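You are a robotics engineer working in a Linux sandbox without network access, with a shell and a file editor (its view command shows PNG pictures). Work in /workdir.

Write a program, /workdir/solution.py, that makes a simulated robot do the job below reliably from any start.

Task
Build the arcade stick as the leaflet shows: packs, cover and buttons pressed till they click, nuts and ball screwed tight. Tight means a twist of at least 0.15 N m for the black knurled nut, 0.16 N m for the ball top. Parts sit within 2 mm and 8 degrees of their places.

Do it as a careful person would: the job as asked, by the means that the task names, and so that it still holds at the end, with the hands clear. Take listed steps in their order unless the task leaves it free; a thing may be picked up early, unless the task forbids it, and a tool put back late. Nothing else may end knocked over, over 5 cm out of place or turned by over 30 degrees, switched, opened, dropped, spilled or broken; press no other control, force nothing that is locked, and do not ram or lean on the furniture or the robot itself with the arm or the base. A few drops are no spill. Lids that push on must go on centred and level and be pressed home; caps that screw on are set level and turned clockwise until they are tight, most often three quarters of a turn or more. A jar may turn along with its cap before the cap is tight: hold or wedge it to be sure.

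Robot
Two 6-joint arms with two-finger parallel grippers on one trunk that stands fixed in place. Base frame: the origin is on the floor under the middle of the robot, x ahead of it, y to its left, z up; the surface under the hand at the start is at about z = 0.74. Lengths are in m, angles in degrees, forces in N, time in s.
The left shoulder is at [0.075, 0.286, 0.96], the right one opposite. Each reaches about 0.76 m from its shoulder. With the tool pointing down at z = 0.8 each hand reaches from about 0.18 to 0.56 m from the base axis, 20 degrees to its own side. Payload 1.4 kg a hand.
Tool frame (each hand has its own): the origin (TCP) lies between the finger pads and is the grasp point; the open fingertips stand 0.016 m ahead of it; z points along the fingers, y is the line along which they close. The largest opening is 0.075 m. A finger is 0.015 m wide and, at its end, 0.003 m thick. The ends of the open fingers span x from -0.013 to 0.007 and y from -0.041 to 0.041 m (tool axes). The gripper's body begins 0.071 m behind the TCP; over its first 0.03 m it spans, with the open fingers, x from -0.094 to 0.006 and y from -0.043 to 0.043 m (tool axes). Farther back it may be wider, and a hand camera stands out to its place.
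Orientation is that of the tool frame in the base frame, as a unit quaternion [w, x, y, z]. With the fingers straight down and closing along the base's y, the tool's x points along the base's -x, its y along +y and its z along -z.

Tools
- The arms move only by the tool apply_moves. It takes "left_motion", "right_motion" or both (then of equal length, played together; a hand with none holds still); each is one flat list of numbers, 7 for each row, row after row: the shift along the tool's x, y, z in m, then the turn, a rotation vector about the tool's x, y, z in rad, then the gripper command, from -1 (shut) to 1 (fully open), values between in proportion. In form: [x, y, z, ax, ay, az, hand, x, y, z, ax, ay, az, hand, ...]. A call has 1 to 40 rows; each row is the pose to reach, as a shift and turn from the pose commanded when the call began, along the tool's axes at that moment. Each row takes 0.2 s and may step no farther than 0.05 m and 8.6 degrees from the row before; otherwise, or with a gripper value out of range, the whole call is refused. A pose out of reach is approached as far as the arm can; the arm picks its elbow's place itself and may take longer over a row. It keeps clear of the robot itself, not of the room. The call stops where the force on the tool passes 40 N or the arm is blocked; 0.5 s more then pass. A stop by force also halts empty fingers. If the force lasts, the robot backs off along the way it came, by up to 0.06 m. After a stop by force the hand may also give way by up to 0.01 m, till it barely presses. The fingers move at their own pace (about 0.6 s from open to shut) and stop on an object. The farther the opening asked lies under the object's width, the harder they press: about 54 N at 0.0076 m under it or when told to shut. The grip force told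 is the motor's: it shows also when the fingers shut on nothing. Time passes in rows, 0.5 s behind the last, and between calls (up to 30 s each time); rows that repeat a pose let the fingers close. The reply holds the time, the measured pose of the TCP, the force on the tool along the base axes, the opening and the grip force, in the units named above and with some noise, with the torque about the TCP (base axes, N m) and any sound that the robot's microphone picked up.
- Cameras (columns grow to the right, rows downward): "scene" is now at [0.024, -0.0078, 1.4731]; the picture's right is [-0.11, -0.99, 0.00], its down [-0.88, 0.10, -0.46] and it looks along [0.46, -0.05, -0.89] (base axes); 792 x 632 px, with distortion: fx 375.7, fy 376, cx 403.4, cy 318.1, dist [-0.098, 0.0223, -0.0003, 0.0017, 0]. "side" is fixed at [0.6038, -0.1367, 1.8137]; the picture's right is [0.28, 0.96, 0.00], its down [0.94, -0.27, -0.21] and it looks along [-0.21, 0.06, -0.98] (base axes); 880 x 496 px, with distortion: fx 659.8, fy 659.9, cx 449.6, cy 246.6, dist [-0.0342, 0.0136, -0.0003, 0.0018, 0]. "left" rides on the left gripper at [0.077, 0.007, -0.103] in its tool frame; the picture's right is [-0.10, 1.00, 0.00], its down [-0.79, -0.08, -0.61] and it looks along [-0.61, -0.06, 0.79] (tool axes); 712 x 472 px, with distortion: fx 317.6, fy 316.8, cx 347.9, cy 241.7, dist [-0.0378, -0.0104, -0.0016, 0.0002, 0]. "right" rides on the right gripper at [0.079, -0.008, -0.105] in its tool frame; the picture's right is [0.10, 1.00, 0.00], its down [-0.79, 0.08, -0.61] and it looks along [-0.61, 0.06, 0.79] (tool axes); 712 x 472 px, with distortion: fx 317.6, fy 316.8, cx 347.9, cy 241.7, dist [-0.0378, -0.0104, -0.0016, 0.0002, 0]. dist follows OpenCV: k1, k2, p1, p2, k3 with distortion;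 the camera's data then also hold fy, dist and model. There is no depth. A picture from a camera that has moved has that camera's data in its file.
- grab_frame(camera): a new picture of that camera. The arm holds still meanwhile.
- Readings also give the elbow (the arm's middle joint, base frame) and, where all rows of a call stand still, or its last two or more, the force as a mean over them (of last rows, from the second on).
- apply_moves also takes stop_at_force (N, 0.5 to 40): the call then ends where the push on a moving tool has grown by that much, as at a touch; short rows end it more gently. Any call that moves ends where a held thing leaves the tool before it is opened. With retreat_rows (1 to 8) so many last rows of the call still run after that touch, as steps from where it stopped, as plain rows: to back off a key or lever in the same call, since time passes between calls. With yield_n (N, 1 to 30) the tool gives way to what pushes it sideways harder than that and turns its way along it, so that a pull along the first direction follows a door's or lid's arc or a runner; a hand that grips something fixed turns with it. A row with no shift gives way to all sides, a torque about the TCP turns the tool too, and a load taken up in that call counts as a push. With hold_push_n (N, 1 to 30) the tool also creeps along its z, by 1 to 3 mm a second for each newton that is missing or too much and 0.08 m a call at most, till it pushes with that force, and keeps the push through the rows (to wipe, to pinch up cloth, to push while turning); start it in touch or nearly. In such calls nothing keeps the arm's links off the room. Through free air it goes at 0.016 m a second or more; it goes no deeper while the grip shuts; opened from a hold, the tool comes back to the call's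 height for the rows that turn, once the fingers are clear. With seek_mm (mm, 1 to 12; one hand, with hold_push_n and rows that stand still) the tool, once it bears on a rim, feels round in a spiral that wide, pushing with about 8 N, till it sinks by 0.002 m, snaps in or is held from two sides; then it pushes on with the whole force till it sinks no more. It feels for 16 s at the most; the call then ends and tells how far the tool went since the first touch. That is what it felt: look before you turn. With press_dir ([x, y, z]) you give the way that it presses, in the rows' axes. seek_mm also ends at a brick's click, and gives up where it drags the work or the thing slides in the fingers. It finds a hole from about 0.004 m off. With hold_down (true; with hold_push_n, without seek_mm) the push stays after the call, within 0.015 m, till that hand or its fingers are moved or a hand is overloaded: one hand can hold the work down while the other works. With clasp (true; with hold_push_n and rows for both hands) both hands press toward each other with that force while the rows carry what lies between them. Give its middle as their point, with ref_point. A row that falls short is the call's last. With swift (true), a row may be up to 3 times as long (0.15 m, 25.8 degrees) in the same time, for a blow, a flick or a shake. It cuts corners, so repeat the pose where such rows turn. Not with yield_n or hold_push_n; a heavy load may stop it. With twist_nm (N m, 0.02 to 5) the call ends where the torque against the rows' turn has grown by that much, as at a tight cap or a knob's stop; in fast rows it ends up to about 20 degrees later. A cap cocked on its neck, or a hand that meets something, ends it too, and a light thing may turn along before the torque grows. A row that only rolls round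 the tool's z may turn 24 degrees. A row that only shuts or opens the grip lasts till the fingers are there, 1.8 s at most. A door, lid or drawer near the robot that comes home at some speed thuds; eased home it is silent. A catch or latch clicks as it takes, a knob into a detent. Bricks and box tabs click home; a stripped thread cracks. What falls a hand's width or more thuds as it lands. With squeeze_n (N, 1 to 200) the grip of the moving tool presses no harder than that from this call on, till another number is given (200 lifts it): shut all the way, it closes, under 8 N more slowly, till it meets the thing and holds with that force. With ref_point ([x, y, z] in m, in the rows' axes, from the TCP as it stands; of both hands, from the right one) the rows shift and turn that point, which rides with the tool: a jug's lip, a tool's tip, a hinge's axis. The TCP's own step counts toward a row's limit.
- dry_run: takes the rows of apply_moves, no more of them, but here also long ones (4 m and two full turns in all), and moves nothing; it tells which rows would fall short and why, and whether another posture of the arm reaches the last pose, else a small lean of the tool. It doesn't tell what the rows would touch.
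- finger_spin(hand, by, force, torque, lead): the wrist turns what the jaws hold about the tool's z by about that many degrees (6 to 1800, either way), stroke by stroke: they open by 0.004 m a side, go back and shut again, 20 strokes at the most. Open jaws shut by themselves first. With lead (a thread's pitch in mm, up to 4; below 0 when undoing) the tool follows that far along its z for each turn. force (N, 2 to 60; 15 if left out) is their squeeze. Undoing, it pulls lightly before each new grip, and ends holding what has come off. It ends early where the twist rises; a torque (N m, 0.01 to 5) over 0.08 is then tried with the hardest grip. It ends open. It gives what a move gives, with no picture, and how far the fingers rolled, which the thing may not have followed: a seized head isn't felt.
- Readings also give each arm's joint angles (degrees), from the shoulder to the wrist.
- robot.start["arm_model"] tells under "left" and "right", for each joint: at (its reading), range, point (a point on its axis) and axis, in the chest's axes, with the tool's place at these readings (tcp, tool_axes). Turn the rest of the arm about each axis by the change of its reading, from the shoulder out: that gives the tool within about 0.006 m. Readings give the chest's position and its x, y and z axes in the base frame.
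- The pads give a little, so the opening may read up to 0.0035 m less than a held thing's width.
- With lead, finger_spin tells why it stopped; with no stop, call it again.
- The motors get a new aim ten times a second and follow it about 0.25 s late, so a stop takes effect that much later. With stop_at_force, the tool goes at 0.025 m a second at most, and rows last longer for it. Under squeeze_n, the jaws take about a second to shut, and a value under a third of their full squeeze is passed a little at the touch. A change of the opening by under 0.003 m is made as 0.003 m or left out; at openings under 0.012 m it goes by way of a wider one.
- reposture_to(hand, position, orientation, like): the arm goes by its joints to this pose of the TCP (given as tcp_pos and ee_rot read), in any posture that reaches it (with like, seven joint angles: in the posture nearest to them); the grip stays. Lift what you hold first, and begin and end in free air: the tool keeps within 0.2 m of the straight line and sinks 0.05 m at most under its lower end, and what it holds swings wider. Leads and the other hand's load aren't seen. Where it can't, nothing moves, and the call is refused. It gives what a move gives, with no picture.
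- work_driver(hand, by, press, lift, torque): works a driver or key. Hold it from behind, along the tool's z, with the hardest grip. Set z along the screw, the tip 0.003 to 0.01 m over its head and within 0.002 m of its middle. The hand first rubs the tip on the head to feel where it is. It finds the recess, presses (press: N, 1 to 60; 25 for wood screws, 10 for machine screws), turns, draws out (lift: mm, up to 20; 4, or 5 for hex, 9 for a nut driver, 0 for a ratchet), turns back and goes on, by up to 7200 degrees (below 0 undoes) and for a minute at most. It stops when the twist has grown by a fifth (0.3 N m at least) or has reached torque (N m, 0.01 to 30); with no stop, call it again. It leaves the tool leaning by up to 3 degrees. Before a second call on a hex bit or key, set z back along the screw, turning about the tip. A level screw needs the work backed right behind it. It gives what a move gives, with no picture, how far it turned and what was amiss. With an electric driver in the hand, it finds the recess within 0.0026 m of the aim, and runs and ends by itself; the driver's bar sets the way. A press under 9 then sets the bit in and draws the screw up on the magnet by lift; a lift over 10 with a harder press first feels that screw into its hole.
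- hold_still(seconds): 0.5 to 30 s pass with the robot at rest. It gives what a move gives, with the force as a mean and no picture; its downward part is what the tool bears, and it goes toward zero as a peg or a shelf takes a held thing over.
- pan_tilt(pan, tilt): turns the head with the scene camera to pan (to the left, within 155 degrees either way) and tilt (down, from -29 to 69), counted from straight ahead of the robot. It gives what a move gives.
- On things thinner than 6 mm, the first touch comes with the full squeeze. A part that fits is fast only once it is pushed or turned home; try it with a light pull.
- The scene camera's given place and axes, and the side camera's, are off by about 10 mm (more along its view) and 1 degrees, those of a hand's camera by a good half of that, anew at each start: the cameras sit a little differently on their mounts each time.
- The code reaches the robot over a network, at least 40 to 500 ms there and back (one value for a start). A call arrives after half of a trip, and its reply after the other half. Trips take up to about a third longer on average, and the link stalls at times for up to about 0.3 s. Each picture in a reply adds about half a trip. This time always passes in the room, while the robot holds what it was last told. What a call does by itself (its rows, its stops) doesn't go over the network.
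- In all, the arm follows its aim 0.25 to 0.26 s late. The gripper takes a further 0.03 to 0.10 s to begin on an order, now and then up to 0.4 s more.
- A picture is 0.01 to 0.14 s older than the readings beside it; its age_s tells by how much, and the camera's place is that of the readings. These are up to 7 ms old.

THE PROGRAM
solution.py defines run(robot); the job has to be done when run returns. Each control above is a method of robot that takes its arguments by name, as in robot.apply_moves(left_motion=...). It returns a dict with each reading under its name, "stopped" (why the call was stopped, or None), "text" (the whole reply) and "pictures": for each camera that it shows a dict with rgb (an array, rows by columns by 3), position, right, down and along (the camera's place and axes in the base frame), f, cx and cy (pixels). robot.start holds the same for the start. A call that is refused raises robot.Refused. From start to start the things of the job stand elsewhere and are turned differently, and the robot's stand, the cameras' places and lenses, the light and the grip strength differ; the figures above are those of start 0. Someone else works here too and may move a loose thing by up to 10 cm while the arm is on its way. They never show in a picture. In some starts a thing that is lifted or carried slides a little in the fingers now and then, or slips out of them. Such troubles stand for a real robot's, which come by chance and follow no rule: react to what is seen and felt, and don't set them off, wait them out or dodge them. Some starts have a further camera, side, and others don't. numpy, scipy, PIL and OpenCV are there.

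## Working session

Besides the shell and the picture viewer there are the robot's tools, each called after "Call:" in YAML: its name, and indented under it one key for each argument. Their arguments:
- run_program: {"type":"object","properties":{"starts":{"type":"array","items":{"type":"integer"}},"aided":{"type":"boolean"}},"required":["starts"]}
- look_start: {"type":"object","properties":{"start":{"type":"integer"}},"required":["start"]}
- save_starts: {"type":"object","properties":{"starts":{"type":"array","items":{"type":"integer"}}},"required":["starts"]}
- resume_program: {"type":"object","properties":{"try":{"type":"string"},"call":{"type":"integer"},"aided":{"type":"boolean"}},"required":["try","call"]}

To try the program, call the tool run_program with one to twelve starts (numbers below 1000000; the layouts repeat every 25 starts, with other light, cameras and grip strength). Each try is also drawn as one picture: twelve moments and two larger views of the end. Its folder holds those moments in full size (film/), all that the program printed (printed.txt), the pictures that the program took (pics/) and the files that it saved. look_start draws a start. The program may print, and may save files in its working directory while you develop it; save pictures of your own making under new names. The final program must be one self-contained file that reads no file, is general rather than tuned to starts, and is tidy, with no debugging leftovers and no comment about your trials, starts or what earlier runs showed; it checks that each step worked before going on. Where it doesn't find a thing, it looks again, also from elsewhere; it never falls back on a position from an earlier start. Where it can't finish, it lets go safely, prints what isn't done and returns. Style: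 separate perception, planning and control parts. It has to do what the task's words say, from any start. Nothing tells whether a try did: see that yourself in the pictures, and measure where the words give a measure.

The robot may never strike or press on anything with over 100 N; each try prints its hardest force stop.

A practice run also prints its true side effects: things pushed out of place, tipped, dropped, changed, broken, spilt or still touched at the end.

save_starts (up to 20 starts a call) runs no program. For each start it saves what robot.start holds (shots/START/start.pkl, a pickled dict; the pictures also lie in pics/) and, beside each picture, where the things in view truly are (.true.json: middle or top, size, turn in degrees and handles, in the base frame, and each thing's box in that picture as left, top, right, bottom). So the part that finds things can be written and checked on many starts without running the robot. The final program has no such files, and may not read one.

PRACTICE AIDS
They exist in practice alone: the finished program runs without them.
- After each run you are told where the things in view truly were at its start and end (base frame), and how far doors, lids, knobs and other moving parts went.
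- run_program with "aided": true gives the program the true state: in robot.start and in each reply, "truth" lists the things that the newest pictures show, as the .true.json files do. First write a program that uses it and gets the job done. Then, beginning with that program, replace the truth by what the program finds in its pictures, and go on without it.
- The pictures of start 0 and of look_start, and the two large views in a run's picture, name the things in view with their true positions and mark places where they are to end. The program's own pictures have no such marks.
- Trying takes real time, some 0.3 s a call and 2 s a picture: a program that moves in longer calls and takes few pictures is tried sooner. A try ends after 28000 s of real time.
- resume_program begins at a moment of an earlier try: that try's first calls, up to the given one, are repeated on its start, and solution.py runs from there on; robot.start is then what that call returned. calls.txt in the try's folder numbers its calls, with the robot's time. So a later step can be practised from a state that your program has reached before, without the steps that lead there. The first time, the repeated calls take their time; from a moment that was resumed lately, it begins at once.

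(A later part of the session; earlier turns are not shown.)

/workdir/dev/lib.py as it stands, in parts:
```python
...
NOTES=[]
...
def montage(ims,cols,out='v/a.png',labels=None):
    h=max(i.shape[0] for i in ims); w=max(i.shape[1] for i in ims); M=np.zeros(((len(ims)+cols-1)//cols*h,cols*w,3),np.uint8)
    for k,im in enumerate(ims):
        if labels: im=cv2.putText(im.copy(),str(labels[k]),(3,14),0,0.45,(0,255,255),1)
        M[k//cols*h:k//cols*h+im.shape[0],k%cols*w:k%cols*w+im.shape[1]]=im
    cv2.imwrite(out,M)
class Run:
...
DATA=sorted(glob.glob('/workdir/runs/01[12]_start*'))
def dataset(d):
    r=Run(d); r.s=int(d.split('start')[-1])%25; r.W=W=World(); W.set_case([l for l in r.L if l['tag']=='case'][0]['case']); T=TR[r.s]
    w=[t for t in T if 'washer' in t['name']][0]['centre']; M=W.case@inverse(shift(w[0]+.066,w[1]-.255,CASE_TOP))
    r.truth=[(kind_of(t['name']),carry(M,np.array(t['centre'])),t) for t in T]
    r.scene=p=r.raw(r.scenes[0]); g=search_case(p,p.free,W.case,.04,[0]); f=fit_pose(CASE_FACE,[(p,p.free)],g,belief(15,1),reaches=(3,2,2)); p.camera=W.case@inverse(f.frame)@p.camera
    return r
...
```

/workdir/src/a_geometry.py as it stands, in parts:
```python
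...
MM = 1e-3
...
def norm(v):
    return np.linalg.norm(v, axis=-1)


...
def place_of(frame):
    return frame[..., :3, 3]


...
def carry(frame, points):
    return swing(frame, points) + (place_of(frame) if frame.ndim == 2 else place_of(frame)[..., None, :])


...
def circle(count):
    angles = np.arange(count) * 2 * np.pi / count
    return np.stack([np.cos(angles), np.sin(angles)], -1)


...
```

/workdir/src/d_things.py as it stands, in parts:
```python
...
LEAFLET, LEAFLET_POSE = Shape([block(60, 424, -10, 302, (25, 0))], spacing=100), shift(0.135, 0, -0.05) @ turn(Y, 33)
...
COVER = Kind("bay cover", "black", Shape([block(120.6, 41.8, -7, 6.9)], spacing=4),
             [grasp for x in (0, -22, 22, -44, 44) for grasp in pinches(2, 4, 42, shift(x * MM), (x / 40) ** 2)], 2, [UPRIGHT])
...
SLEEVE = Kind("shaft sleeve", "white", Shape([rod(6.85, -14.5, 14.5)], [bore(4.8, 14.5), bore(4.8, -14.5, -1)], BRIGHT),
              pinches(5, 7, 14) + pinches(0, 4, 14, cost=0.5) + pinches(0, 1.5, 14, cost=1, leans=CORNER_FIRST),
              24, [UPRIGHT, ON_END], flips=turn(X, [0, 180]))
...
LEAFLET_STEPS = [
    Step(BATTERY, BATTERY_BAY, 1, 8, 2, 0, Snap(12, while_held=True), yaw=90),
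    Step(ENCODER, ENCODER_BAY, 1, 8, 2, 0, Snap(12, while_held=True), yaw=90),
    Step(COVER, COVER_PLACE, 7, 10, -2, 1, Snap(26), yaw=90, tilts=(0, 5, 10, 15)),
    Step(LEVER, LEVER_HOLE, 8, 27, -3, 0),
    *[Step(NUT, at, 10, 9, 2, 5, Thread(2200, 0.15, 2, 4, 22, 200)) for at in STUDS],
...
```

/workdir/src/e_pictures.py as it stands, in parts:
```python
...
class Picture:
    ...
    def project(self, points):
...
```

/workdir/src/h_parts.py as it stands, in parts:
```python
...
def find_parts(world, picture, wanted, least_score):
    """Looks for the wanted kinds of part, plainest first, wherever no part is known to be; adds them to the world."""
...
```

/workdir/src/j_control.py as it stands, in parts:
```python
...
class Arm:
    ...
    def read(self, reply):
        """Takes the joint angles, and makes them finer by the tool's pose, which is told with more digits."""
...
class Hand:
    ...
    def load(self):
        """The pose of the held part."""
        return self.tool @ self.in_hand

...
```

```bash
cd /workdir && for s in 350 355 356 357 359 361; do echo "== $s"; awk '/===== 7 /{p=1} /===== 8 /{p=0} p' runs/014_start$s/say.txt | grep -vE "identify [^d]|bore|hover cost|truth" | cut -c1-130 | sed 's/identify \(.*\) -> \1/id/; s/  */ /g' | head -24; done
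```

```text
== 350
355 972s ===== 7 dust washer cpu 70
357 974s id views 1 score 0.38 tilt 0 slant 22 [ 10.25 6.42 -10.56] [339.71 179.74 749. ]
360 982s id views 1 score 1.43 tilt 1 slant 40 [ 0.21 -1.69 -0.55] [329.67 171.63 759. ]
361 988s take dust washer left cost 1.2 lean 1 width 0.038 skew 0
363 991s id views 2 score 1.04 tilt 1 slant 24 [ 0.29 0.68 -1.04] [329.96 172.3 757.96]
363 991s take dust washer left cost 2.2 lean 1 width 0.038 skew 0
365 994s id views 3 score 1.43 tilt 1 slant 27 [-0.02 0.26 -0.02] [329.94 172.57 757.94]
365 994s take dust washer left cost 2.2 lean 1 width 0.038 skew 0
367 997s id views 3 score 0.92 tilt 2 slant 25 [-0.06 0.04 0.91] [329.88 172.61 758.85]
367 997s take dust washer left cost 2.2 lean 2 width 0.038 skew 0
369 1000s id views 3 score 1.49 tilt 2 slant 28 [-0.21 0.18 -0.06] [329.67 172.79 758.8 ]
369 1000s MISHAP no hand can take the dust washer
371 1003s ===== 7 dust washer cpu 72
373 1004s id views 1 score 1.64 tilt 2 slant 24 [-0.5 -0.61 0.52] [329.17 172.18 759.32]
373 1004s take dust washer left cost 1.2 lean 2 width 0.038 skew 0
375 1006s id views 2 score 1.55 tilt 1 slant 27 [-0.03 -0.26 0.83] [329.13 171.92 760.16]
375 1006s take dust washer left cost 2.2 lean 1 width 0.038 skew 0
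377 1008s id views 3 score 1.40 tilt 3 slant 27 [ 0.43 0.68 -1.47] [329.57 172.59 758.68]
377 1008s take dust washer left cost 2.2 lean 3 width 0.038 skew 0
379 1010s id views 3 score 1.51 tilt 3 slant 29 [ 0.26 0.17 -0.16] [329.83 172.76 758.52]
380 1015s at grasp [ 0.06 -0.31 -0.3 -0.06 -0.14 -0.01]
381 1016s gripped 0.0367 54.1 0.038
383 1017s held dust washer evidence 0.94 (0.94) support 0.66 48 [-0.7 -0.08 -0.42 0.28 1.72 -0.01]
385 1024s held dust washer evidence 0.98 (0.98) support 0.68 48 [ 0.18 -0.02 -0.3 0.28 0.54 -0.01]
== 355
275 710s ===== 7 dust washer cpu 30
277 712s id views 1 score 1.14 tilt 0 slant 30 [ 0.11 0.1 -1.5 ] [350.34 316.35 757.8 ]
277 712s take dust washer left cost 1.2 lean 0 width 0.038 skew 0
279 714s id views 2 score 1.14 tilt 2 slant 28 [-0.37 0.87 1.58] [349.97 317.22 759.37]
279 714s take dust washer left cost 2.2 lean 2 width 0.038 skew 0
281 716s id views 3 score 1.11 tilt 2 slant 30 [ 0. -0. 0.07] [349.97 317.22 759.44]
281 716s take dust washer left cost 2.2 lean 2 width 0.038 skew 0
283 718s id views 3 score 1.59 tilt 1 slant 28 [-0.03 -0.29 -0.04] [349.94 316.93 759.4 ]
284 724s at grasp [ 0.54 0.48 1.52 0.05 -0.13 0.26]
285 727s at grasp [-0.03 -0.69 -0.57 -0.06 -0. 0.24]
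286 728s gripped 0.0365 58.9 0.038
288 730s held dust washer evidence 0.88 (0.88) support 0.61 48 [-0.26 0.03 -0.03 0.28 -0.04 0. ]
290 735s held dust washer evidence 0.87 (0.87) support 0.61 48 [-0.05 0.02 0.07 0.29 0.08 -0. ]
291 740s lowered to 24.3 [-1.35 2.15 38.49 1.27 -0.36 0.09] [-2.3, 2.0, 9.0]
294 746s held dust washer evidence 0.87 (0.87) support 0.59 48 [ 0.04 0.02 -0.45 0.14 -1.04 0. ]
295 752s lowered to 24.3 [-0.94 -1.56 39.94 -0.69 0.04 -0.21] [-0.2, 1.9, 10.9]
298 754s held dust washer evidence 0.86 (0.86) support 0.59 48 [-0.03 -0.04 0.12 0.18 0.54 0. ]
299 759s lowered to 24.3 [ 0.01 -0.31 39.75 -0.37 -0.36 -0.54] [-0.6, 1.1, 9.1]
302 762s held dust washer evidence 0.83 (0.83) support 0.57 48 [ 0.04 -0.04 -0.07 0.26 -0.3 0. ]
303 767s lowered to 24.3 [ 1.36 -1.04 39.9 -0.82 -0.46 -0.31] [1.9, 0.5, 10.9]
306 769s held dust washer evidence 0.87 (0.87) support 0.59 48 [-0.02 -0.03 0.01 0.24 -0.13 0. ]
307 775s lowered to 24.3 [-0.78 1.4 31.99 0.53 0. -0.3 ] [0.7, 0.4, 6.0]
310 777s held dust washer evidence 0.83 (0.83) support 0.59 47 [-0.11 -0.02 0.24 0.24 0.39 0. ]
311 783s lowered to 24.3 [-0.84 2.81 31.67 0.42 0.1 -0.24] [0.3, 0.7, 4.9]
== 356
439 952s ===== 7 dust washer cpu 55
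442 958s id views 1 score 1.43 tilt 1 slant 24 [-1.99 0.51 1.67] [346.6 285.91 759.43]
442 958s take dust washer left cost 1.2 lean 1 width 0.038 skew 0
444 960s id views 2 score 1.41 tilt 2 slant 27 [ 0.3 -0.03 -0.56] [346.9 285.88 758.87]
445 965s at grasp [-0.72 0.57 0.88 -0.23 -0.04 -0.1 ]
446 966s gripped 0.0366 51.8 0.038
448 967s held dust washer evidence 0.81 (0.81) support 0.56 49 [-0.53 -0.07 -0.35 -0.32 0.63 0. ]
450 970s held dust washer evidence 0.85 (0.85) support 0.59 49 [ 0.02 -0.03 -0.01 -0.35 0.03 0. ]
451 975s lowered to 24.3 [-1.63 -1.68 29.1 -0.21 -0.03 -0.46] [-0.6, -0.3, 2.6]
454 981s held dust washer evidence 0.83 (0.83) support 0.57 49 [ 0.09 0. -0.06 -0.29 -0.06 0. ]
455 986s lowered to 24.3 [ 2.37 -1.28 40.48 -0.23 -1.44 -0.05] [-0.3, 0.5, 9.5]
458 992s held dust washer evidence 0.89 (0.89) support 0.62 49 [-0.15 0.02 0.14 -0.36 -0.08 0. ]
459 997s lowered to 24.3 [-2.58 -1.62 28.97 -0.25 0.15 -0.21] [-1.4, 1.1, 3.4]
462 999s held dust washer evidence 0.90 (0.90) support 0.63 49 [ 0.01 0.02 -0.07 -0.41 -0.11 0. ]
463 1004s lowered to 24.3 [-0.85 -1.69 29.3 -0.27 0.03 -0.39] [3.5, -0.6, 6.1]
466 1010s held dust washer evidence 0.95 (0.95) support 0.65 49 [ 0.08 0.01 -0.07 -0.38 0.19 0. ]
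467 1015s lowered to 24.3 [-4.68 1.74 28.8 0.67 0.39 0.01] [-0.6, 0.2, 2.2]
470 1021s held dust washer evidence 0.94 (0.94) support 0.66 49 [-0. 0.07 -0.06 -0.4 -0.01 0. ]
471 1026s lowered to 24.3 [-1.72 -0.92 28.92 -0.23 0.33 -0.14] [1.0, -0.4, 5.9]
472 1027s MISHAP the dust washer did not go in
474 1030s ===== 7 dust washer cpu 58
474 1030s set down [268.37 63.8 766.12] cost 0.0 lean 0 tilt 3
480 1040s id views 1 score 1.59 tilt 1 slant 25 [ 0.18 1.12 -0.39] [267.37 63.22 750.44]
480 1040s take dust washer left cost 3.0 lean 1 width 0.038 skew 0
== 357
401 877s ===== 7 dust washer cpu 58
404 884s id views 1 score 1.35 tilt 1 slant 25 [0.41 1.53 2.23] [492.18 198.01 759.93]
404 884s take dust washer left cost 2.4 lean 1 width 0.038 skew 0
406 886s id views 2 score 1.02 tilt 1 slant 27 [-0.43 -0.23 1.25] [491.74 197.79 761.18]
406 886s take dust washer left cost 3.4 lean 1 width 0.038 skew 0
408 887s id views 3 score 1.07 tilt 1 slant 26 [ 0.19 0.05 -0.5 ] [491.94 197.83 760.68]
408 887s take dust washer left cost 3.4 lean 1 width 0.038 skew 0
410 889s id views 3 score 0.94 tilt 0 slant 27 [ 1.44 -0.67 -2.88] [493.38 197.16 757.8 ]
410 889s take dust washer left cost 3.4 lean 0 width 0.038 skew 0
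412 890s id views 3 score 1.02 tilt 0 slant 26 [-0.18 0.36 0.06] [493.2 197.52 757.86]
412 890s MISHAP no hand can take the dust washer
414 893s ===== 7 dust washer cpu 59
416 894s id views 1 score 1.13 tilt 1 slant 25 [-0.68 -0.42 2.01] [492.52 197.1 759.87]
416 894s take dust washer left cost 2.4 lean 1 width 0.038 skew 0
418 896s id views 2 score 1.35 tilt 1 slant 29 [-0.21 0.03 0.13] [492.31 197.13 760. ]
419 901s at grasp [ 1.26 1.23 0.69 -0.17 -0.25 0.03]
420 902s gripped 0.0357 52.9 0.038
422 903s held dust washer evidence 0.83 (0.83) support 0.59 48 [-0.8 0.06 0.22 0.23 0.45 -0. ]
424 910s held dust washer evidence 0.87 (0.87) support 0.63 48 [ 0.05 0.03 0.09 0.22 -0.24 -0. ]
425 915s lowered to 24.3 [-0.26 -2.25 26.06 -0.09 -0.37 -0. ] [-0.3, 0.0, -0.9]
426 920s lowered to 15.7 [-0.78 -0.36 12.42 -0.13 0.39 -0.17] [3.3, -1.3, 0.7]
427 925s lowered to 7.0 [-1.51 -1.55 4.91 -0.1 0.19 -0.29] [5.3, -2.2, -0.1]
431 929s seated dust washer evidence 0.81 support 0.62 66 [-0.87 0.04 0.73 -0.57 -0. -0.01]
431 929s SEATED dust washer
== 359
222 475s ===== 7 dust washer cpu 58
224 478s id views 1 score 1.57 tilt 2 slant 22 [-6.96 0.07 0.31] [339.01 269.59 759.23]
224 478s take dust washer left cost 1.2 lean 2 width 0.038 skew 0
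226 480s id views 2 score 1.51 tilt 2 slant 29 [ 0.05 -0.06 0.31] [339.06 269.53 759.54]
226 480s take dust washer left cost 2.2 lean 2 width 0.038 skew 0
228 483s id views 3 score 0.98 tilt 0 slant 26 [ 0.67 0.18 -1.55] [339.73 269.7 757.99]
228 483s take dust washer left cost 2.2 lean 0 width 0.038 skew 0
230 485s id views 3 score 1.05 tilt 2 slant 28 [0.17 0.06 1.42] [339.9 269.76 759.41]
230 485s take dust washer left cost 2.2 lean 2 width 0.038 skew 0
232 488s id views 3 score 1.38 tilt 0 slant 30 [ 0.4 -0.25 -1.55] [340.3 269.51 757.86]
232 488s MISHAP no hand can take the dust washer
234 491s ===== 7 dust washer cpu 62
236 492s id views 1 score 1.41 tilt 1 slant 25 [-0.41 0.38 1.73] [339.89 269.88 759.59]
236 492s take dust washer left cost 1.2 lean 1 width 0.038 skew 0
238 494s id views 2 score 1.35 tilt 0 slant 28 [ 0.04 -0.08 -1.82] [339.93 269.8 757.77]
239 498s at grasp [-0.78 -0.17 -0.09 -0.11 0.09 -0.04]
240 500s gripped 0.0355 58.3 0.038
242 501s held dust washer evidence 0.60 (0.60) support 0.41 44 [-0.88 -0.12 -1.19 -0.03 -0.45 -0. ]
244 507s held dust washer evidence 0.62 (0.62) support 0.42 44 [ 0.12 -0.04 -0.31 -0.04 -0.51 -0. ]
245 512s lowered to 24.3 [-1.01 -1.1 23.11 -0.05 0.26 -0.13] [1.7, 0.0, 0.3]
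246 517s lowered to 15.7 [-0.38 -1.22 15.55 -0.3 0.12 0.18] [-1.0, 1.3, 0.8]
247 522s lowered to 7.0 [-0.48 -1.62 6.1 -0.27 0.26 0.03] [1.2, -1.0, 1.7]
251 526s seated dust washer evidence 0.96 support 0.70 65 [-0.53 0.27 0.58 -0.75 -0.2 -0. ]
251 526s SEATED dust washer
== 361
330 837s ===== 7 dust washer cpu 46
332 840s id views 1 score 1.26 tilt 2 slant 26 [ 3.14 -3.09 5.92] [381.68 337.44 759.89]
332 840s take dust washer left cost 1.2 lean 2 width 0.038 skew 0
334 841s id views 2 score 1.33 tilt 1 slant 30 [-0.01 -0.02 0.62] [381.67 337.42 760.51]
334 841s take dust washer left cost 2.2 lean 1 width 0.038 skew 0
336 843s id views 3 score 1.48 tilt 3 slant 30 [ 1.5 0.63 -1.94] [383.17 338.04 758.57]
336 843s take dust washer left cost 2.2 lean 3 width 0.038 skew 0
338 846s id views 3 score 0.81 tilt 2 slant 25 [-0.12 0.11 0.06] [383.05 338.15 758.62]
338 846s take dust washer left cost 2.2 lean 2 width 0.038 skew 0
340 849s id views 3 score 1.43 tilt 2 slant 30 [ 0.38 0.05 -0.02] [383.43 338.21 758.61]
340 849s MISHAP no hand can take the dust washer
342 852s ===== 7 dust washer cpu 48
344 853s id views 1 score 1.44 tilt 2 slant 24 [-0.64 -0.39 0.84] [382.78 337.81 759.45]
344 853s take dust washer left cost 1.2 lean 2 width 0.038 skew 0
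346 857s id views 2 score 0.77 tilt 2 slant 26 [ 0.01 -0.13 0.24] [382.8 337.68 759.69]
346 857s take dust washer left cost 2.2 lean 2 width 0.038 skew 0
348 860s id views 3 score 1.21 tilt 2 slant 31 [ 0.03 0.03 -0.03] [382.83 337.71 759.66]
349 864s at grasp [ 0.1 0. 0.2 0.01 -0.05 0.16]
350 865s gripped 0.0361 51.5 0.038
352 866s held dust washer evidence 0.65 (0.65) support 0.45 47 [-0.87 -0.11 -0.16 -0.12 0.73 0. ]
354 872s held dust washer evidence 0.63 (0.63) support 0.44 47 [ 0.13 -0.16 -0.19 -0.16 -0.01 0. ]
355 877s lowered to 24.3 [-1.42 -2.12 27.07 0.1 -0.03 -0.13] [1.8, -0.2, 0.6]
356 882s lowered to 15.7 [ 0.21 -0.74 14.79 -0.22 0.2 -0.07] [2.1, 0.5, 0.9]
357 887s lowered to 7.0 [ 0.29 -0.42 8.18 -0.29 -0.04 0.05] [1.4, -0.2, -0.2]
```

```bash
cd /workdir && for s in 354 356 357 358 361 360; do echo "== $s"; awk '/===== 6 /{p=1} /===== 7 /{p=0} p' runs/014_start$s/say.txt | grep -vE "identify [^sw]|bore" | cut -c1-130 | sed 's/identify \(.*\) -> \1/id/; s/  */ /g' | head -26; done
```

```text
== 354
363 919s ===== 6 shaft sleeve cpu 46
366 922s id views 1 score 1.33 tilt 0 slant 24 [-0.71 0.6 -0.05] [531.16 267. 762.47]
368 926s id views 2 score 1.57 tilt 1 slant 33 [-0.2 0.15 -0.24] [530.96 267.15 762.23]
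368 926s take shaft sleeve left cost 1.7 lean 1 width 0.014 skew 0
370 930s id views 3 score 1.17 tilt 0 slant 28 [-0.21 -0.13 -0.03] [530.75 267.02 762.2 ]
370 930s take shaft sleeve left cost 2.7 lean 0 width 0.014 skew 0
372 933s id views 3 score 1.58 tilt 1 slant 28 [-0.22 0.39 0.22] [530.53 267.4 762.42]
372 933s take shaft sleeve left cost 2.7 lean 1 width 0.014 skew 0
374 935s id views 3 score 1.34 tilt 0 slant 31 [-0.22 0.11 0.25] [530.31 267.52 762.68]
375 941s at grasp [ 0.05 0. 0.69 0.01 -0.08 -0.18]
376 942s gripped 0.0122 51.0 0.014
378 944s held shaft sleeve evidence 0.70 (0.62) support 0.60 39 [-1.48 0.05 3.97 -0.07 0.02 0. ]
378 944s hover cost 1.6 lean 0
380 951s held shaft sleeve evidence 0.38 (0.21) support 0.27 31 [-2.87 -0.03 -1.95 -0.06 -8.71 -0. ]
380 951s hover cost 1.7 lean 9
382 952s held shaft sleeve evidence 0.60 (0.24) support 0.39 30 [ -2.52 -0.01 -3.25 0.11 -18.61 0.04]
382 952s hover cost 2.4 lean 27
384 955s held shaft sleeve evidence 0.68 (0.68) support 0.39 29 [ 0.28 -0.01 0.12 0.12 1.35 0.06]
385 961s lowered to 32.7 [-0.4 -2.59 32.88 -0.19 -0.35 -0.18] [3.6, -3.1, 0.2]
386 966s lowered to 21.3 [ 2.94 0.4 23.85 -0.09 -0.61 0.02] [3.6, -3.3, 0.6]
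387 971s lowered to 10.0 [ 5.06 3.88 14.35 0.72 -1.12 0.28] [2.2, -0.6, 0.9]
388 972s hover cost 2.3 lean 26
390 974s held shaft sleeve evidence 0.68 (0.63) support 0.62 32 [ -1.55 0.05 -2.35 0.1 -10.03 0.07]
390 974s hover cost 3.2 lean 36
392 981s held shaft sleeve evidence 0.32 (0.32) support 0.23 22 [ 0.22 -0.02 0.08 -0.02 -0.13 -0.02]
393 987s lowered to 32.7 [-0.29 -1.62 32.26 -0.19 -0.12 -0.16] [4.3, -0.6, -0.5]
== 356
382 842s ===== 6 shaft sleeve cpu 41
382 842s set down [260.54 7.37 772.2 ] cost 9.4 lean 8 tilt 0
389 856s id views 1 score 2.04 tilt 0 slant 23 [-1.47 4.99 1.72] [ 313.77 -245.39 762.55]
391 858s id views 1 score 1.71 tilt 83 slant 32 [-0.87 6.05 -0.58] [ 527.36 -375.87 752.25]
393 862s id views 2 score 1.61 tilt 86 slant 32 [-0.39 -0.38 0.92] [ 526.97 -376.25 753.17]
396 866s case [419.13 25.22 803.2 ] support 0.72
398 869s id views 1 score 0.13 tilt 90 slant 24 [-22.7 10.19 -0.01] [ 316.61 -242.41 754.84
400 872s id views 1 score 0.23 tilt 96 slant 41 [-19.69 -30.57 -0.02] [ 319.62 -283.17 754.83
405 880s id views 1 score 1.48 tilt 93 slant 23 [ 1.81 -1.62 -2.97] [549.12 408.88 743.88]
407 884s id views 2 score 1.34 tilt 90 slant 32 [-0.12 1.62 2.99] [549. 410.5 746.87]
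407 884s take shaft sleeve left cost 14.7 lean 7 width 0.014 skew 0
409 890s id views 3 score 0.75 tilt 90 slant 33 [ 0.03 -0.06 -0. ] [549.03 410.45 746.87]
410 895s at grasp [ 1.21 1.61 1.4 0.16 -0.44 0.24]
411 896s gripped 0.012 52.4 0.014
413 897s held shaft sleeve evidence 1.21 (1.21) support 0.74 58 [-0.85 0.1 -0.74 0.03 0.28 0.21]
413 897s set down [458.69 341.39 768.63] cost 14.1 lean 8 tilt 90
419 907s id views 1 score 1.57 tilt 88 slant 27 [0.04 0.49 0.7 ] [458.72 340.53 754.66]
421 910s id views 2 score 1.54 tilt 90 slant 33 [ 0.26 -0.22 0.08] [458.98 340.31 754.73]
421 910s take shaft sleeve left cost 6.6 lean 48 width 0.014 skew 0
423 913s id views 3 score 1.09 tilt 89 slant 68 [-0.16 0.06 -0.22] [458.82 340.37 754.52]
424 917s at grasp [ 0.26 -0.69 0.43 -0.03 -0.24 0.05]
425 918s gripped 0.012 52.2 0.014
427 920s held shaft sleeve evidence 0.47 (0.28) support 0.45 43 [ 3.05 -0.18 5.39 -0.03 13.58 -0.03]
427 920s hover cost 2.7 lean 31
429 925s held shaft sleeve evidence 0.52 (0.52) support 0.38 26 [-1.56 0.02 -1.37 0.03 1.1 0.02]
430 930s lowered to 32.7 [ 0.55 -2.66 30.9 -0.25 -0.18 -0.12] [1.5, -0.4, -0.2]
== 357
285 673s ===== 6 shaft sleeve cpu 32
288 679s id views 1 score 1.49 tilt 82 slant 34 [-0.59 2.46 1.96] [ 471.81 -453.99 754.79]
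290 682s id views 2 score 1.46 tilt 83 slant 32 [ 0.44 0.33 -0.82] [ 472.25 -453.65 753.97]
293 686s case [559.98 -55.64 817.87] support 0.70
295 690s identify shaft sleeve -> white button views 1 score 1.42 tilt 0 slant 23 [-1.04 9.12 0.02] [ 517.06 -248.03 762.52]
302 700s identify shaft sleeve -> white button views 1 score 0.71 tilt 85 slant 54 [ 89.54 -38.97 -52.01] [726.16 48.69 752.84]
304 703s identify shaft sleeve -> white button views 1 score 0.67 tilt 81 slant 15 [ 3.4 -7.06 5.36] [640.02 80.6 810.21]
312 721s id views 1 score 0.13 tilt 8 slant 60 [ -1.01 -21.13 0.27] [839.23 325.27 754.77]
314 723s id views 1 score 0.05 tilt 0 slant 60 [ 1.33 -11.55 0. ] [841.57 334.85 754.5 ]
323 736s id views 1 score 0.32 tilt 25 slant 23 [-18.47 -16.54 -6.58] [ 488.36 -441.84 755.92
325 739s id views 1 score 0.08 tilt 90 slant 33 [ -6.27 -15.05 -15.65] [ 500.56 -440.34 746.85
335 759s identify shaft sleeve -> white button views 1 score 0.38 tilt 85 slant 52 [34.38 37.66 5.98] [ 772.82 -255.35 752.83]
337 761s id views 1 score 0.21 tilt 90 slant 55 [12.15 9.98 0. ] [ 750.6 -283.03 746.85]
342 771s identify shaft sleeve -> white button views 1 score 0.29 tilt 94 slant 58 [-4.18 16.09 -2.11] [719.75 162.21 752.39]
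344 772s id views 1 score 0.62 tilt 114 slant 64 [ 1.7 -59.47 -7.64] [725.63 86.65 746.86]
352 781s id views 1 score 0.43 tilt 85 slant 23 [-22.16 14.47 -8.07] [367.98 98. 754.43]
355 790s identify shaft sleeve -> white button views 1 score 0.39 tilt 89 slant 24 [-23.9 -22.64 -11.73] [366.24 60.89 750.77]
362 801s id views 1 score 0.10 tilt 90 slant 27 [-1.88 19.74 0. ] [589.9 173.57 754.85]
364 804s id views 1 score 0.09 tilt 90 slant 36 [ 17.93 -32.91 -0. ] [609.72 120.91 754.85]
369 812s MISHAP no shaft sleeve was found
371 815s ===== 6 shaft sleeve cpu 52
376 823s id views 1 score 0.51 tilt 114 slant 40 [ 46.16 -27.26 -49.75] [653.5 59.73 755.1 ]
378 826s id views 1 score 0.33 tilt 90 slant 16 [ 31.29 5.42 -50. ] [638.62 92.41 754.85]
381 832s case [553.43 -58.79 813.36] support 0.69
383 837s id views 1 score 1.04 tilt 0 slant 38 [-5.69 2.19 0.02] [654.67 212.47 762.52]
383 837s take shaft sleeve left cost 3.5 lean 30 width 0.014 skew 0
== 358
323 835s ===== 6 shaft sleeve cpu 40
325 839s id views 1 score 0.63 tilt 90 slant 66 [ 4.45 -19.85 -7.67] [846.95 134.95 746.83]
327 841s id views 1 score 0.57 tilt 90 slant 66 [ -4.71 -20.02 -7.65] [837.79 134.78 746.85]
330 848s id views 1 score 1.83 tilt 0 slant 22 [-7.6 4.72 1.66] [ 429.59 -349.64 762.49]
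332 851s id views 1 score 1.83 tilt 0 slant 37 [-7.67 5.72 1.72] [ 579.84 -408.66 762.55]
338 865s case [544.78 -82.32 780.86] support 0.79
340 870s id views 1 score 0.65 tilt 24 slant 63 [ 21.91 -12.44 0.3 ] [813. 133.65 754.8 ]
342 872s id views 1 score 0.74 tilt 79 slant 64 [ 13.42 -18.85 -8.45] [804.51 127.23 746.05]
352 894s id views 1 score 0.23 tilt 5 slant 66 [-42.63 16.56 5.12] [816.77 304.6 751.97]
354 896s id views 1 score 0.48 tilt 19 slant 68 [-50.51 2.44 7.79] [808.89 290.47 754.64]
360 912s id views 1 score 0.15 tilt 90 slant 63 [ 33.46 -12.86 -7.65] [880.74 335.35 746.85]
362 914s id views 1 score 0.28 tilt 85 slant 58 [-6.91 -3.85 -7.34] [840.37 344.36 747.16]
377 938s id views 1 score 1.00 tilt 0 slant 36 [10.53 6.93 7.68] [ 418.6 -144.29 762.53]
377 938s take shaft sleeve right cost 2.7 lean 22 width 0.014 skew 0
379 943s id views 2 score 1.15 tilt 0 slant 45 [ 0.2 -0.04 -0.24] [ 418.8 -144.33 762.29]
379 943s take shaft sleeve right cost 3.7 lean 22 width 0.014 skew 0
381 947s id views 3 score 0.84 tilt 0 slant 44 [ 0.02 -0.06 0.04] [ 418.82 -144.39 762.32]
381 947s take shaft sleeve right cost 3.7 lean 22 width 0.014 skew 0
383 952s id views 3 score 1.15 tilt 0 slant 46 [-0.09 -0.05 0.03] [ 418.73 -144.44 762.35]
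383 952s take shaft sleeve right cost 3.7 lean 22 width 0.014 skew 0
385 956s id views 3 score 0.93 tilt 0 slant 44 [-0. 0.04 -0.01] [ 418.73 -144.4 762.34]
385 956s MISHAP no hand can take the shaft sleeve
387 960s ===== 6 shaft sleeve cpu 56
389 961s id views 1 score 1.19 tilt 0 slant 32 [-0.08 0.14 0.18] [ 418.65 -144.26 762.52]
389 961s take shaft sleeve right cost 2.7 lean 22 width 0.014 skew 0
391 965s id views 2 score 0.84 tilt 0 slant 45 [-0.06 0.04 0.07] [ 418.59 -144.22 762.59]
== 361
266 704s ===== 6 shaft sleeve cpu 35
269 707s id views 1 score 1.07 tilt 0 slant 30 [-2.78 2.57 3.5 ] [321.16 236.49 762.51]
269 707s take shaft sleeve left cost 1.6 lean 0 width 0.014 skew 0
271 710s id views 2 score 1.13 tilt 0 slant 27 [ 0.13 -0.17 0.11] [321.3 236.32 762.61]
272 716s at grasp [-0.14 0.44 -0.67 0.07 -0.03 -0.15]
273 717s gripped 0.0128 50.6 0.014
275 718s held shaft sleeve evidence 0.76 (0.76) support 0.55 36 [ 0.11 -0.09 0.02 0.11 -1.19 0. ]
275 718s hover cost 1.7 lean 1
277 721s held shaft sleeve evidence 0.33 (0.29) support 0.23 30 [-1.87 0.03 -1.59 0.06 -8.94 0.01]
277 721s hover cost 1.7 lean 10
279 722s held shaft sleeve evidence 0.55 (0.45) support 0.33 31 [-1.64 0.06 -1.79 0.11 -8.72 0.03]
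279 722s hover cost 2.1 lean 19
281 728s held shaft sleeve evidence 0.59 (0.39) support 0.50 36 [ 2.86 -0.05 3.92 0.12 18.93 0.02]
281 728s MISHAP the shaft sleeve has slid in the fingers
283 731s ===== 6 shaft sleeve cpu 38
283 731s set down [458.37 353.95 777.87] cost 7.6 lean 0 tilt 0
289 740s id views 1 score 1.43 tilt 0 slant 25 [ 0.24 -0.94 0.55] [458.04 355.6 762.54]
289 740s take shaft sleeve left cost 1.6 lean 0 width 0.014 skew 0
291 743s id views 2 score 0.73 tilt 0 slant 27 [-0.07 0.05 -0.03] [457.97 355.65 762.51]
292 748s at grasp [ 2.12 0.71 0.66 -0.06 -0.51 -0.15]
293 749s gripped 0.013 50.9 0.014
295 750s held shaft sleeve evidence 1.13 (1.13) support 0.77 38 [ 0.29 -0.09 -0.14 0.12 -0.17 0.02]
295 750s hover cost 1.7 lean 8
297 756s held shaft sleeve evidence 0.52 (0.44) support 0.32 33 [-1.99 0.09 -1.38 0.13 -8.99 0.03]
297 756s hover cost 1.9 lean 17
299 758s held shaft sleeve evidence 0.70 (0.70) support 0.37 33 [0.05 0.01 0.17 0.04 0.41 0.01]
== 360
320 735s ===== 6 shaft sleeve cpu 65
322 737s id views 1 score 0.99 tilt 0 slant 30 [ 0.52 -0.1 0.01] [366.37 131.03 762.51]
322 737s take shaft sleeve left cost 1.6 lean 0 width 0.014 skew 0
324 741s id views 2 score 1.12 tilt 0 slant 25 [-0.13 -0.06 -0.24] [366.25 130.96 762.26]
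325 746s at grasp [ 0.7 -0.4 0.94 -0.14 0.03 0.14]
326 747s gripped 0.0123 53.9 0.014
328 749s held shaft sleeve evidence 0.57 (0.57) support 0.48 36 [-0.55 0.07 -0.34 -0.13 -0.03 0.02]
328 749s hover cost 1.7 lean 7
330 753s held shaft sleeve evidence 0.26 (0.26) support 0.17 33 [-0.77 0.06 -0.89 0.06 -0.79 -0.01]
331 758s lowered to 32.7 [-0.88 -1.96 32.85 -0.49 -0.26 -0.13] [1.3, -1.3, 0.2]
332 763s lowered to 21.3 [-0.61 -1.46 20.85 0.08 -0.2 -0.16] [-1.7, 1.9, 0.2]
333 768s lowered to 10.0 [-0.43 -1.32 10.47 -0.1 -0.41 -0.29] [-0.4, 0.4, 0.6]
337 772s seated shaft sleeve evidence 0.23 support 0.16 84 [-0. 0.01 -0. -0.22 -0.02 0. ]
340 779s seated shaft sleeve evidence 0.22 support 0.20 83 [-0.32 -0.18 3.57 0.06 0.12 -0. ]
340 779s NOT SEATED shaft sleeve
340 779s truth [([0.373, 0.052, 0.815], 68.0, 0)]
340 779s done shaft sleeve fast False
```

```bash
cd /workdir && cat dev/t_find.py; cat > /tmp/sc.py <<'E'
exec(open('/workdir/dev/lib.py').read())
ims=[]
for s in (357,358):
    r=Run('014_start%d'%s); im=cv2.imread(r.scenes[0]); ims.append(im[130:520,40:760])
montage(ims,1)
E
python3 /tmp/sc.py; python3 - <<'E'
import pickle,numpy as np
TR=pickle.load(open('/workdir/dev/truth.pkl','rb'))
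P=np.array([t['centre'] for s in TR for t in TR[s]])
print(P.min(0),P.max(0))
for s in sorted(TR):
    print(s,len(TR[s]),[(t['name'][:14],t['centre'][:2],t['tilt']) for t in TR[s] if t['centre'][0]>.64 or t['centre'][0]<.225])
E
```

```text
exec(open('dev/lib.py').read())
import collections
ims=[]; ALL=[]
for d in DATA[int(sys.argv[1])::int(sys.argv[2])]:
    r=dataset(d); W=r.W; t0=time.time(); NOTES.clear(); wanted=[s.kind for s in LEAFLET_STEPS]; find_parts(W,r.scene,wanted,.15); out=[]
    for k,c,t in r.truth:
        ps=[p for p in W.parts if p.kind is k]; ds=[norm(place_of(p.frame)-c) for p in ps] or [1]; i=int(np.argmin(ds))
        if ds[i]>.01: out.append('MISS %s t%d d%.0f'%(k.name,t['tilt'],ds[i]/MM))
        else:
            tilt=angle_between(axis_of(ps[i].frame),Z)
            if k is not BALL and abs(tilt-t['tilt'])>15: out.append('tilt %s %d/%d'%(k.name,tilt,t['tilt']))
    for n in NOTES:
        for k,v in n['best'].items():
            for sc,fr in v:
                dd,kn=min((norm(place_of(fr)-c),kk.name) for kk,c,t in r.truth); ALL.append((k.name,kn if dd<.012 else 'none',sc))
    print(r.s,'%.1fs'%(time.time()-t0),len(W.parts),out,flush=True)
    pickle.dump([(p.kind.name,p.frame,p.support) for p in W.parts],open('/tmp/found%d.pkl'%r.s,'wb'))
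pickle.dump(ALL,open('/tmp/all%s.pkl'%sys.argv[1],'wb'))
[ 0.212 -0.474  0.746] [0.689 0.565 0.782]
0 16 []
1 16 []
2 16 []
3 16 [('large yellow b', [0.662, -0.407], 85)]
4 16 [('large yellow b', [0.659, -0.436], 85)]
5 16 []
6 16 []
7 16 [('shaft sleeve', [0.647, 0.23], 0), ('small orange b', [0.649, -0.241], 0)]
8 16 [('large red butt', [0.655, -0.392], 0)]
9 16 []
10 16 [('black knurled ', [0.212, 0.037], 43)]
11 16 [('ball top', [0.687, 0.333], 0)]
12 16 []
13 16 [('encoder module', [0.219, 0.367], 19)]
14 16 [('large blue but', [0.689, -0.418], 21)]
15 16 []
16 16 []
17 16 []
18 16 []
19 16 []
20 16 [('small white bu', [0.666, -0.285], 85)]
21 16 [('large red butt', [0.659, -0.296], 85)]
22 16 []
23 16 [('black knurled ', [0.217, 0.202], 46)]
24 16 []
```

View /workdir/v/a.png

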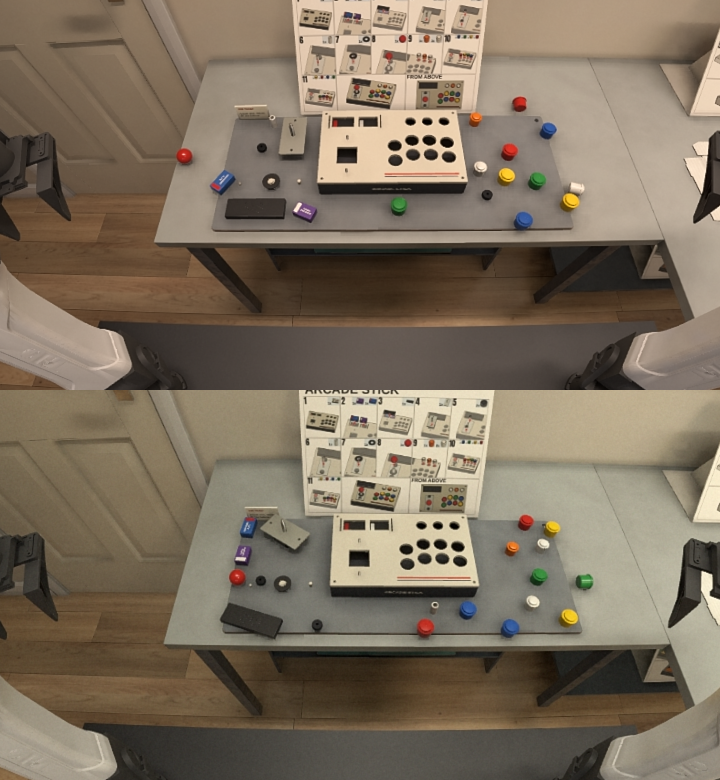

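```bash
cd /workdir && sed -i "s#^DATA=.*#DATA=sorted(glob.glob('/workdir/runs/01[124]_start*'))#" dev/lib.py && cat > dev/t_find.py <<'E'
exec(open('dev/lib.py').read())
for d in DATA[int(sys.argv[1])::int(sys.argv[2])]:
    r=dataset(d); W=r.W; t0=time.time(); NOTES.clear(); wanted=[s.kind for s in LEAFLET_STEPS]; find_parts(W,r.scene,wanted,.15); out=[]
    for k,c,t in r.truth:
        ps=[p for p in W.parts if p.kind is k]; ds=[norm(place_of(p.frame)-c) for p in ps] or [1]; i=int(np.argmin(ds))
        if ds[i]>.01: out.append('MISS %s t%d d%.0f'%(k.name,t['tilt'],ds[i]/MM))
        elif k in(SLEEVE,COVER): out.append('%s %.2f'%(k.name[-6:],ps[i].support))
    sl=[n for n in NOTES if SLEEVE.name in n['best']][0]['best'][SLEEVE.name]
    print(d[-3:],r.s,'%.1fs'%(time.time()-t0),len(W.parts),out,np.array([s for s,_ in sl]),flush=True)
E
(python3 dev/t_find.py 0 2 > /tmp/o0 & python3 dev/t_find.py 1 2 > /tmp/o1; wait); sort /tmp/o0 /tmp/o1
```

```text
325 0 4.2s 20 ['sleeve 0.49', ' cover 0.59', 'MISS white button t0 d20'] [0.49 0.13 0.09 0.09 0.08]
327 2 4.1s 20 ['sleeve 0.39', ' cover 0.55'] [0.39 0.11 0.12 0.1  0.07]
328 3 4.2s 20 ['sleeve 0.42', ' cover 0.58', 'MISS ball top t0 d388'] [0.42 0.11 0.1  0.08 0.08]
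329 4 4.6s 20 ['sleeve 0.52', 'MISS battery pack t0 d13', ' cover 0.67'] [0.52 0.13 0.13 0.12 0.07]
330 5 4.2s 20 ['sleeve 0.45', ' cover 0.75'] [0.45 0.11 0.12 0.12 0.16]
331 6 4.1s 19 ['MISS shaft sleeve t90 d1000', ' cover 0.63', 'MISS orange button t0 d12'] [0.09 0.07 0.1  0.1  0.12]
332 7 4.2s 20 ['MISS shaft sleeve t0 d11', ' cover 0.73', 'MISS ball top t33 d800', 'MISS yellow button t0 d12'] [0.23 0.09 0.14 0.09 0.1 ]
333 8 4.2s 20 ['MISS shaft sleeve t0 d521', ' cover 0.68', 'MISS white button t0 d11'] [0.43 0.58 0.66 0.62 0.6 ]
334 9 4.2s 20 ['sleeve 0.61', ' cover 0.66'] [0.61 0.13 0.14 0.13 0.13]
335 10 4.2s 20 ['sleeve 0.45', ' cover 0.66'] [0.45 0.11 0.09 0.1  0.08]
336 11 4.2s 20 ['sleeve 0.47', ' cover 0.70'] [0.47 0.1  0.13 0.11 0.09]
337 12 4.3s 20 ['sleeve 0.68', ' cover 0.71'] [0.68 0.14 0.14 0.12 0.1 ]
338 13 4.2s 20 ['sleeve 0.61', ' cover 0.60', 'MISS ball top t0 d443', 'MISS white button t0 d19', 'MISS red button t0 d237'] [0.61 0.13 0.11 0.13 0.1 ]
339 14 4.7s 20 ['MISS shaft sleeve t0 d12', ' cover 0.73', 'MISS ball top t0 d360', 'MISS white button t0 d19', 'MISS white button t0 d11'] [0.35 0.09 0.17 0.1  0.05]
340 15 4.3s 20 ['sleeve 0.37', ' cover 0.71', 'MISS white button t0 d19'] [0.37 0.09 0.12 0.09 0.15]
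341 16 4.2s 20 ['sleeve 0.36', ' cover 0.76'] [0.36 0.16 0.11 0.09 0.09]
342 17 4.2s 20 ['sleeve 0.42', ' cover 0.63', 'MISS orange button t0 d11', 'MISS white button t0 d11'] [0.42 0.14 0.14 0.08 0.09]
343 18 4.6s 20 ['sleeve 0.51', 'MISS battery pack t0 d651', ' cover 0.51'] [0.51 0.12 0.1  0.09 0.1 ]
344 19 4.1s 20 ['MISS shaft sleeve t0 d555', ' cover 0.70'] [0.43 0.64 0.58 0.6  0.54]
345 20 4.3s 20 ['MISS shaft sleeve t0 d629', ' cover 0.80', 'MISS white button t85 d314'] [0.38 0.32 0.1  0.09 0.11]
346 21 4.3s 20 ['sleeve 0.71', ' cover 0.66'] [0.71 0.12 0.13 0.11 0.08]
347 22 4.2s 20 ['sleeve 0.37', ' cover 0.69', 'MISS white button t0 d19'] [0.37 0.06 0.1  0.11 0.1 ]
348 23 4.1s 20 ['sleeve 0.65', ' cover 0.77', 'MISS orange button t0 d11'] [0.65 0.54 0.52 0.48 0.43]
349 24 4.2s 20 ['sleeve 0.56', ' cover 0.76'] [0.56 0.14 0.12 0.11 0.09]
350 0 4.3s 20 ['sleeve 0.50', ' cover 0.58', 'MISS white button t0 d18'] [0.5  0.12 0.11 0.07 0.12]
351 1 4.4s 20 ['sleeve 0.19', ' cover 0.68'] [0.11 0.15 0.19 0.12 0.08]
352 2 4.0s 20 ['sleeve 0.44', ' cover 0.56'] [0.44 0.1  0.08 0.07 0.11]
353 3 4.1s 20 ['sleeve 0.39', ' cover 0.58'] [0.39 0.16 0.13 0.02 0.12]
354 4 5.0s 20 ['sleeve 0.34', 'MISS battery pack t0 d14', ' cover 0.69', 'MISS white button t0 d11'] [0.34 0.2  0.12 0.09 0.11]
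355 5 4.3s 20 ['sleeve 0.46', ' cover 0.72'] [0.46 0.13 0.09 0.1  0.15]
356 6 4.0s 19 ['MISS shaft sleeve t90 d1000', ' cover 0.65', 'MISS orange button t0 d11'] [0.1  0.1  0.03 0.12 0.1 ]
357 7 4.2s 20 ['sleeve 0.20', ' cover 0.76', 'MISS white button t0 d10', 'MISS yellow button t0 d12'] [0.2  0.1  0.12 0.09 0.07]
358 8 4.2s 20 ['MISS shaft sleeve t0 d518', ' cover 0.65', 'MISS white button t0 d10'] [0.53 0.6  0.66 0.59 0.58]
359 9 4.1s 20 ['sleeve 0.54', ' cover 0.67'] [0.54 0.12 0.12 0.14 0.09]
360 10 4.0s 20 ['sleeve 0.37', ' cover 0.64', 'MISS knurled nut t0 d111', 'MISS white button t0 d10'] [0.37 0.12 0.17 0.1  0.09]
361 11 3.9s 20 ['sleeve 0.40', ' cover 0.69'] [0.4  0.1  0.08 0.08 0.08]
```

```bash
cd /workdir && cat > /tmp/sc.py <<'E'
exec(open('/workdir/dev/lib.py').read())
ims=[];lab=[]
for d in DATA:
    if int(d[-3:]) in (333,344,348,345,358,351):
        r=dataset(d); W=r.W; NOTES.clear(); find_parts(W,r.scene,[s.kind for s in LEAFLET_STEPS],.15)
        sl=[n for n in NOTES if SLEEVE.name in n['best']][0]['best'][SLEEVE.name]
        im=r.scene.rgb[...,::-1].copy()
        c=r.scene.project(carry(W.case@LEAFLET_POSE,LEAFLET.corners)); cv2.polylines(im,[cv2.convexHull(c.round().astype(np.int32))],True,(255,0,255),1)
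        for s,f in sl: cv2.circle(im,tuple(r.scene.project(place_of(f)).round().astype(int).tolist()),7,(0,255,0),1)
        ims.append(im[100:420,180:680]); lab.append(d[-3:])
montage(ims,2,labels=lab)
E
python3 /tmp/sc.py
```

```text
(no output)
```

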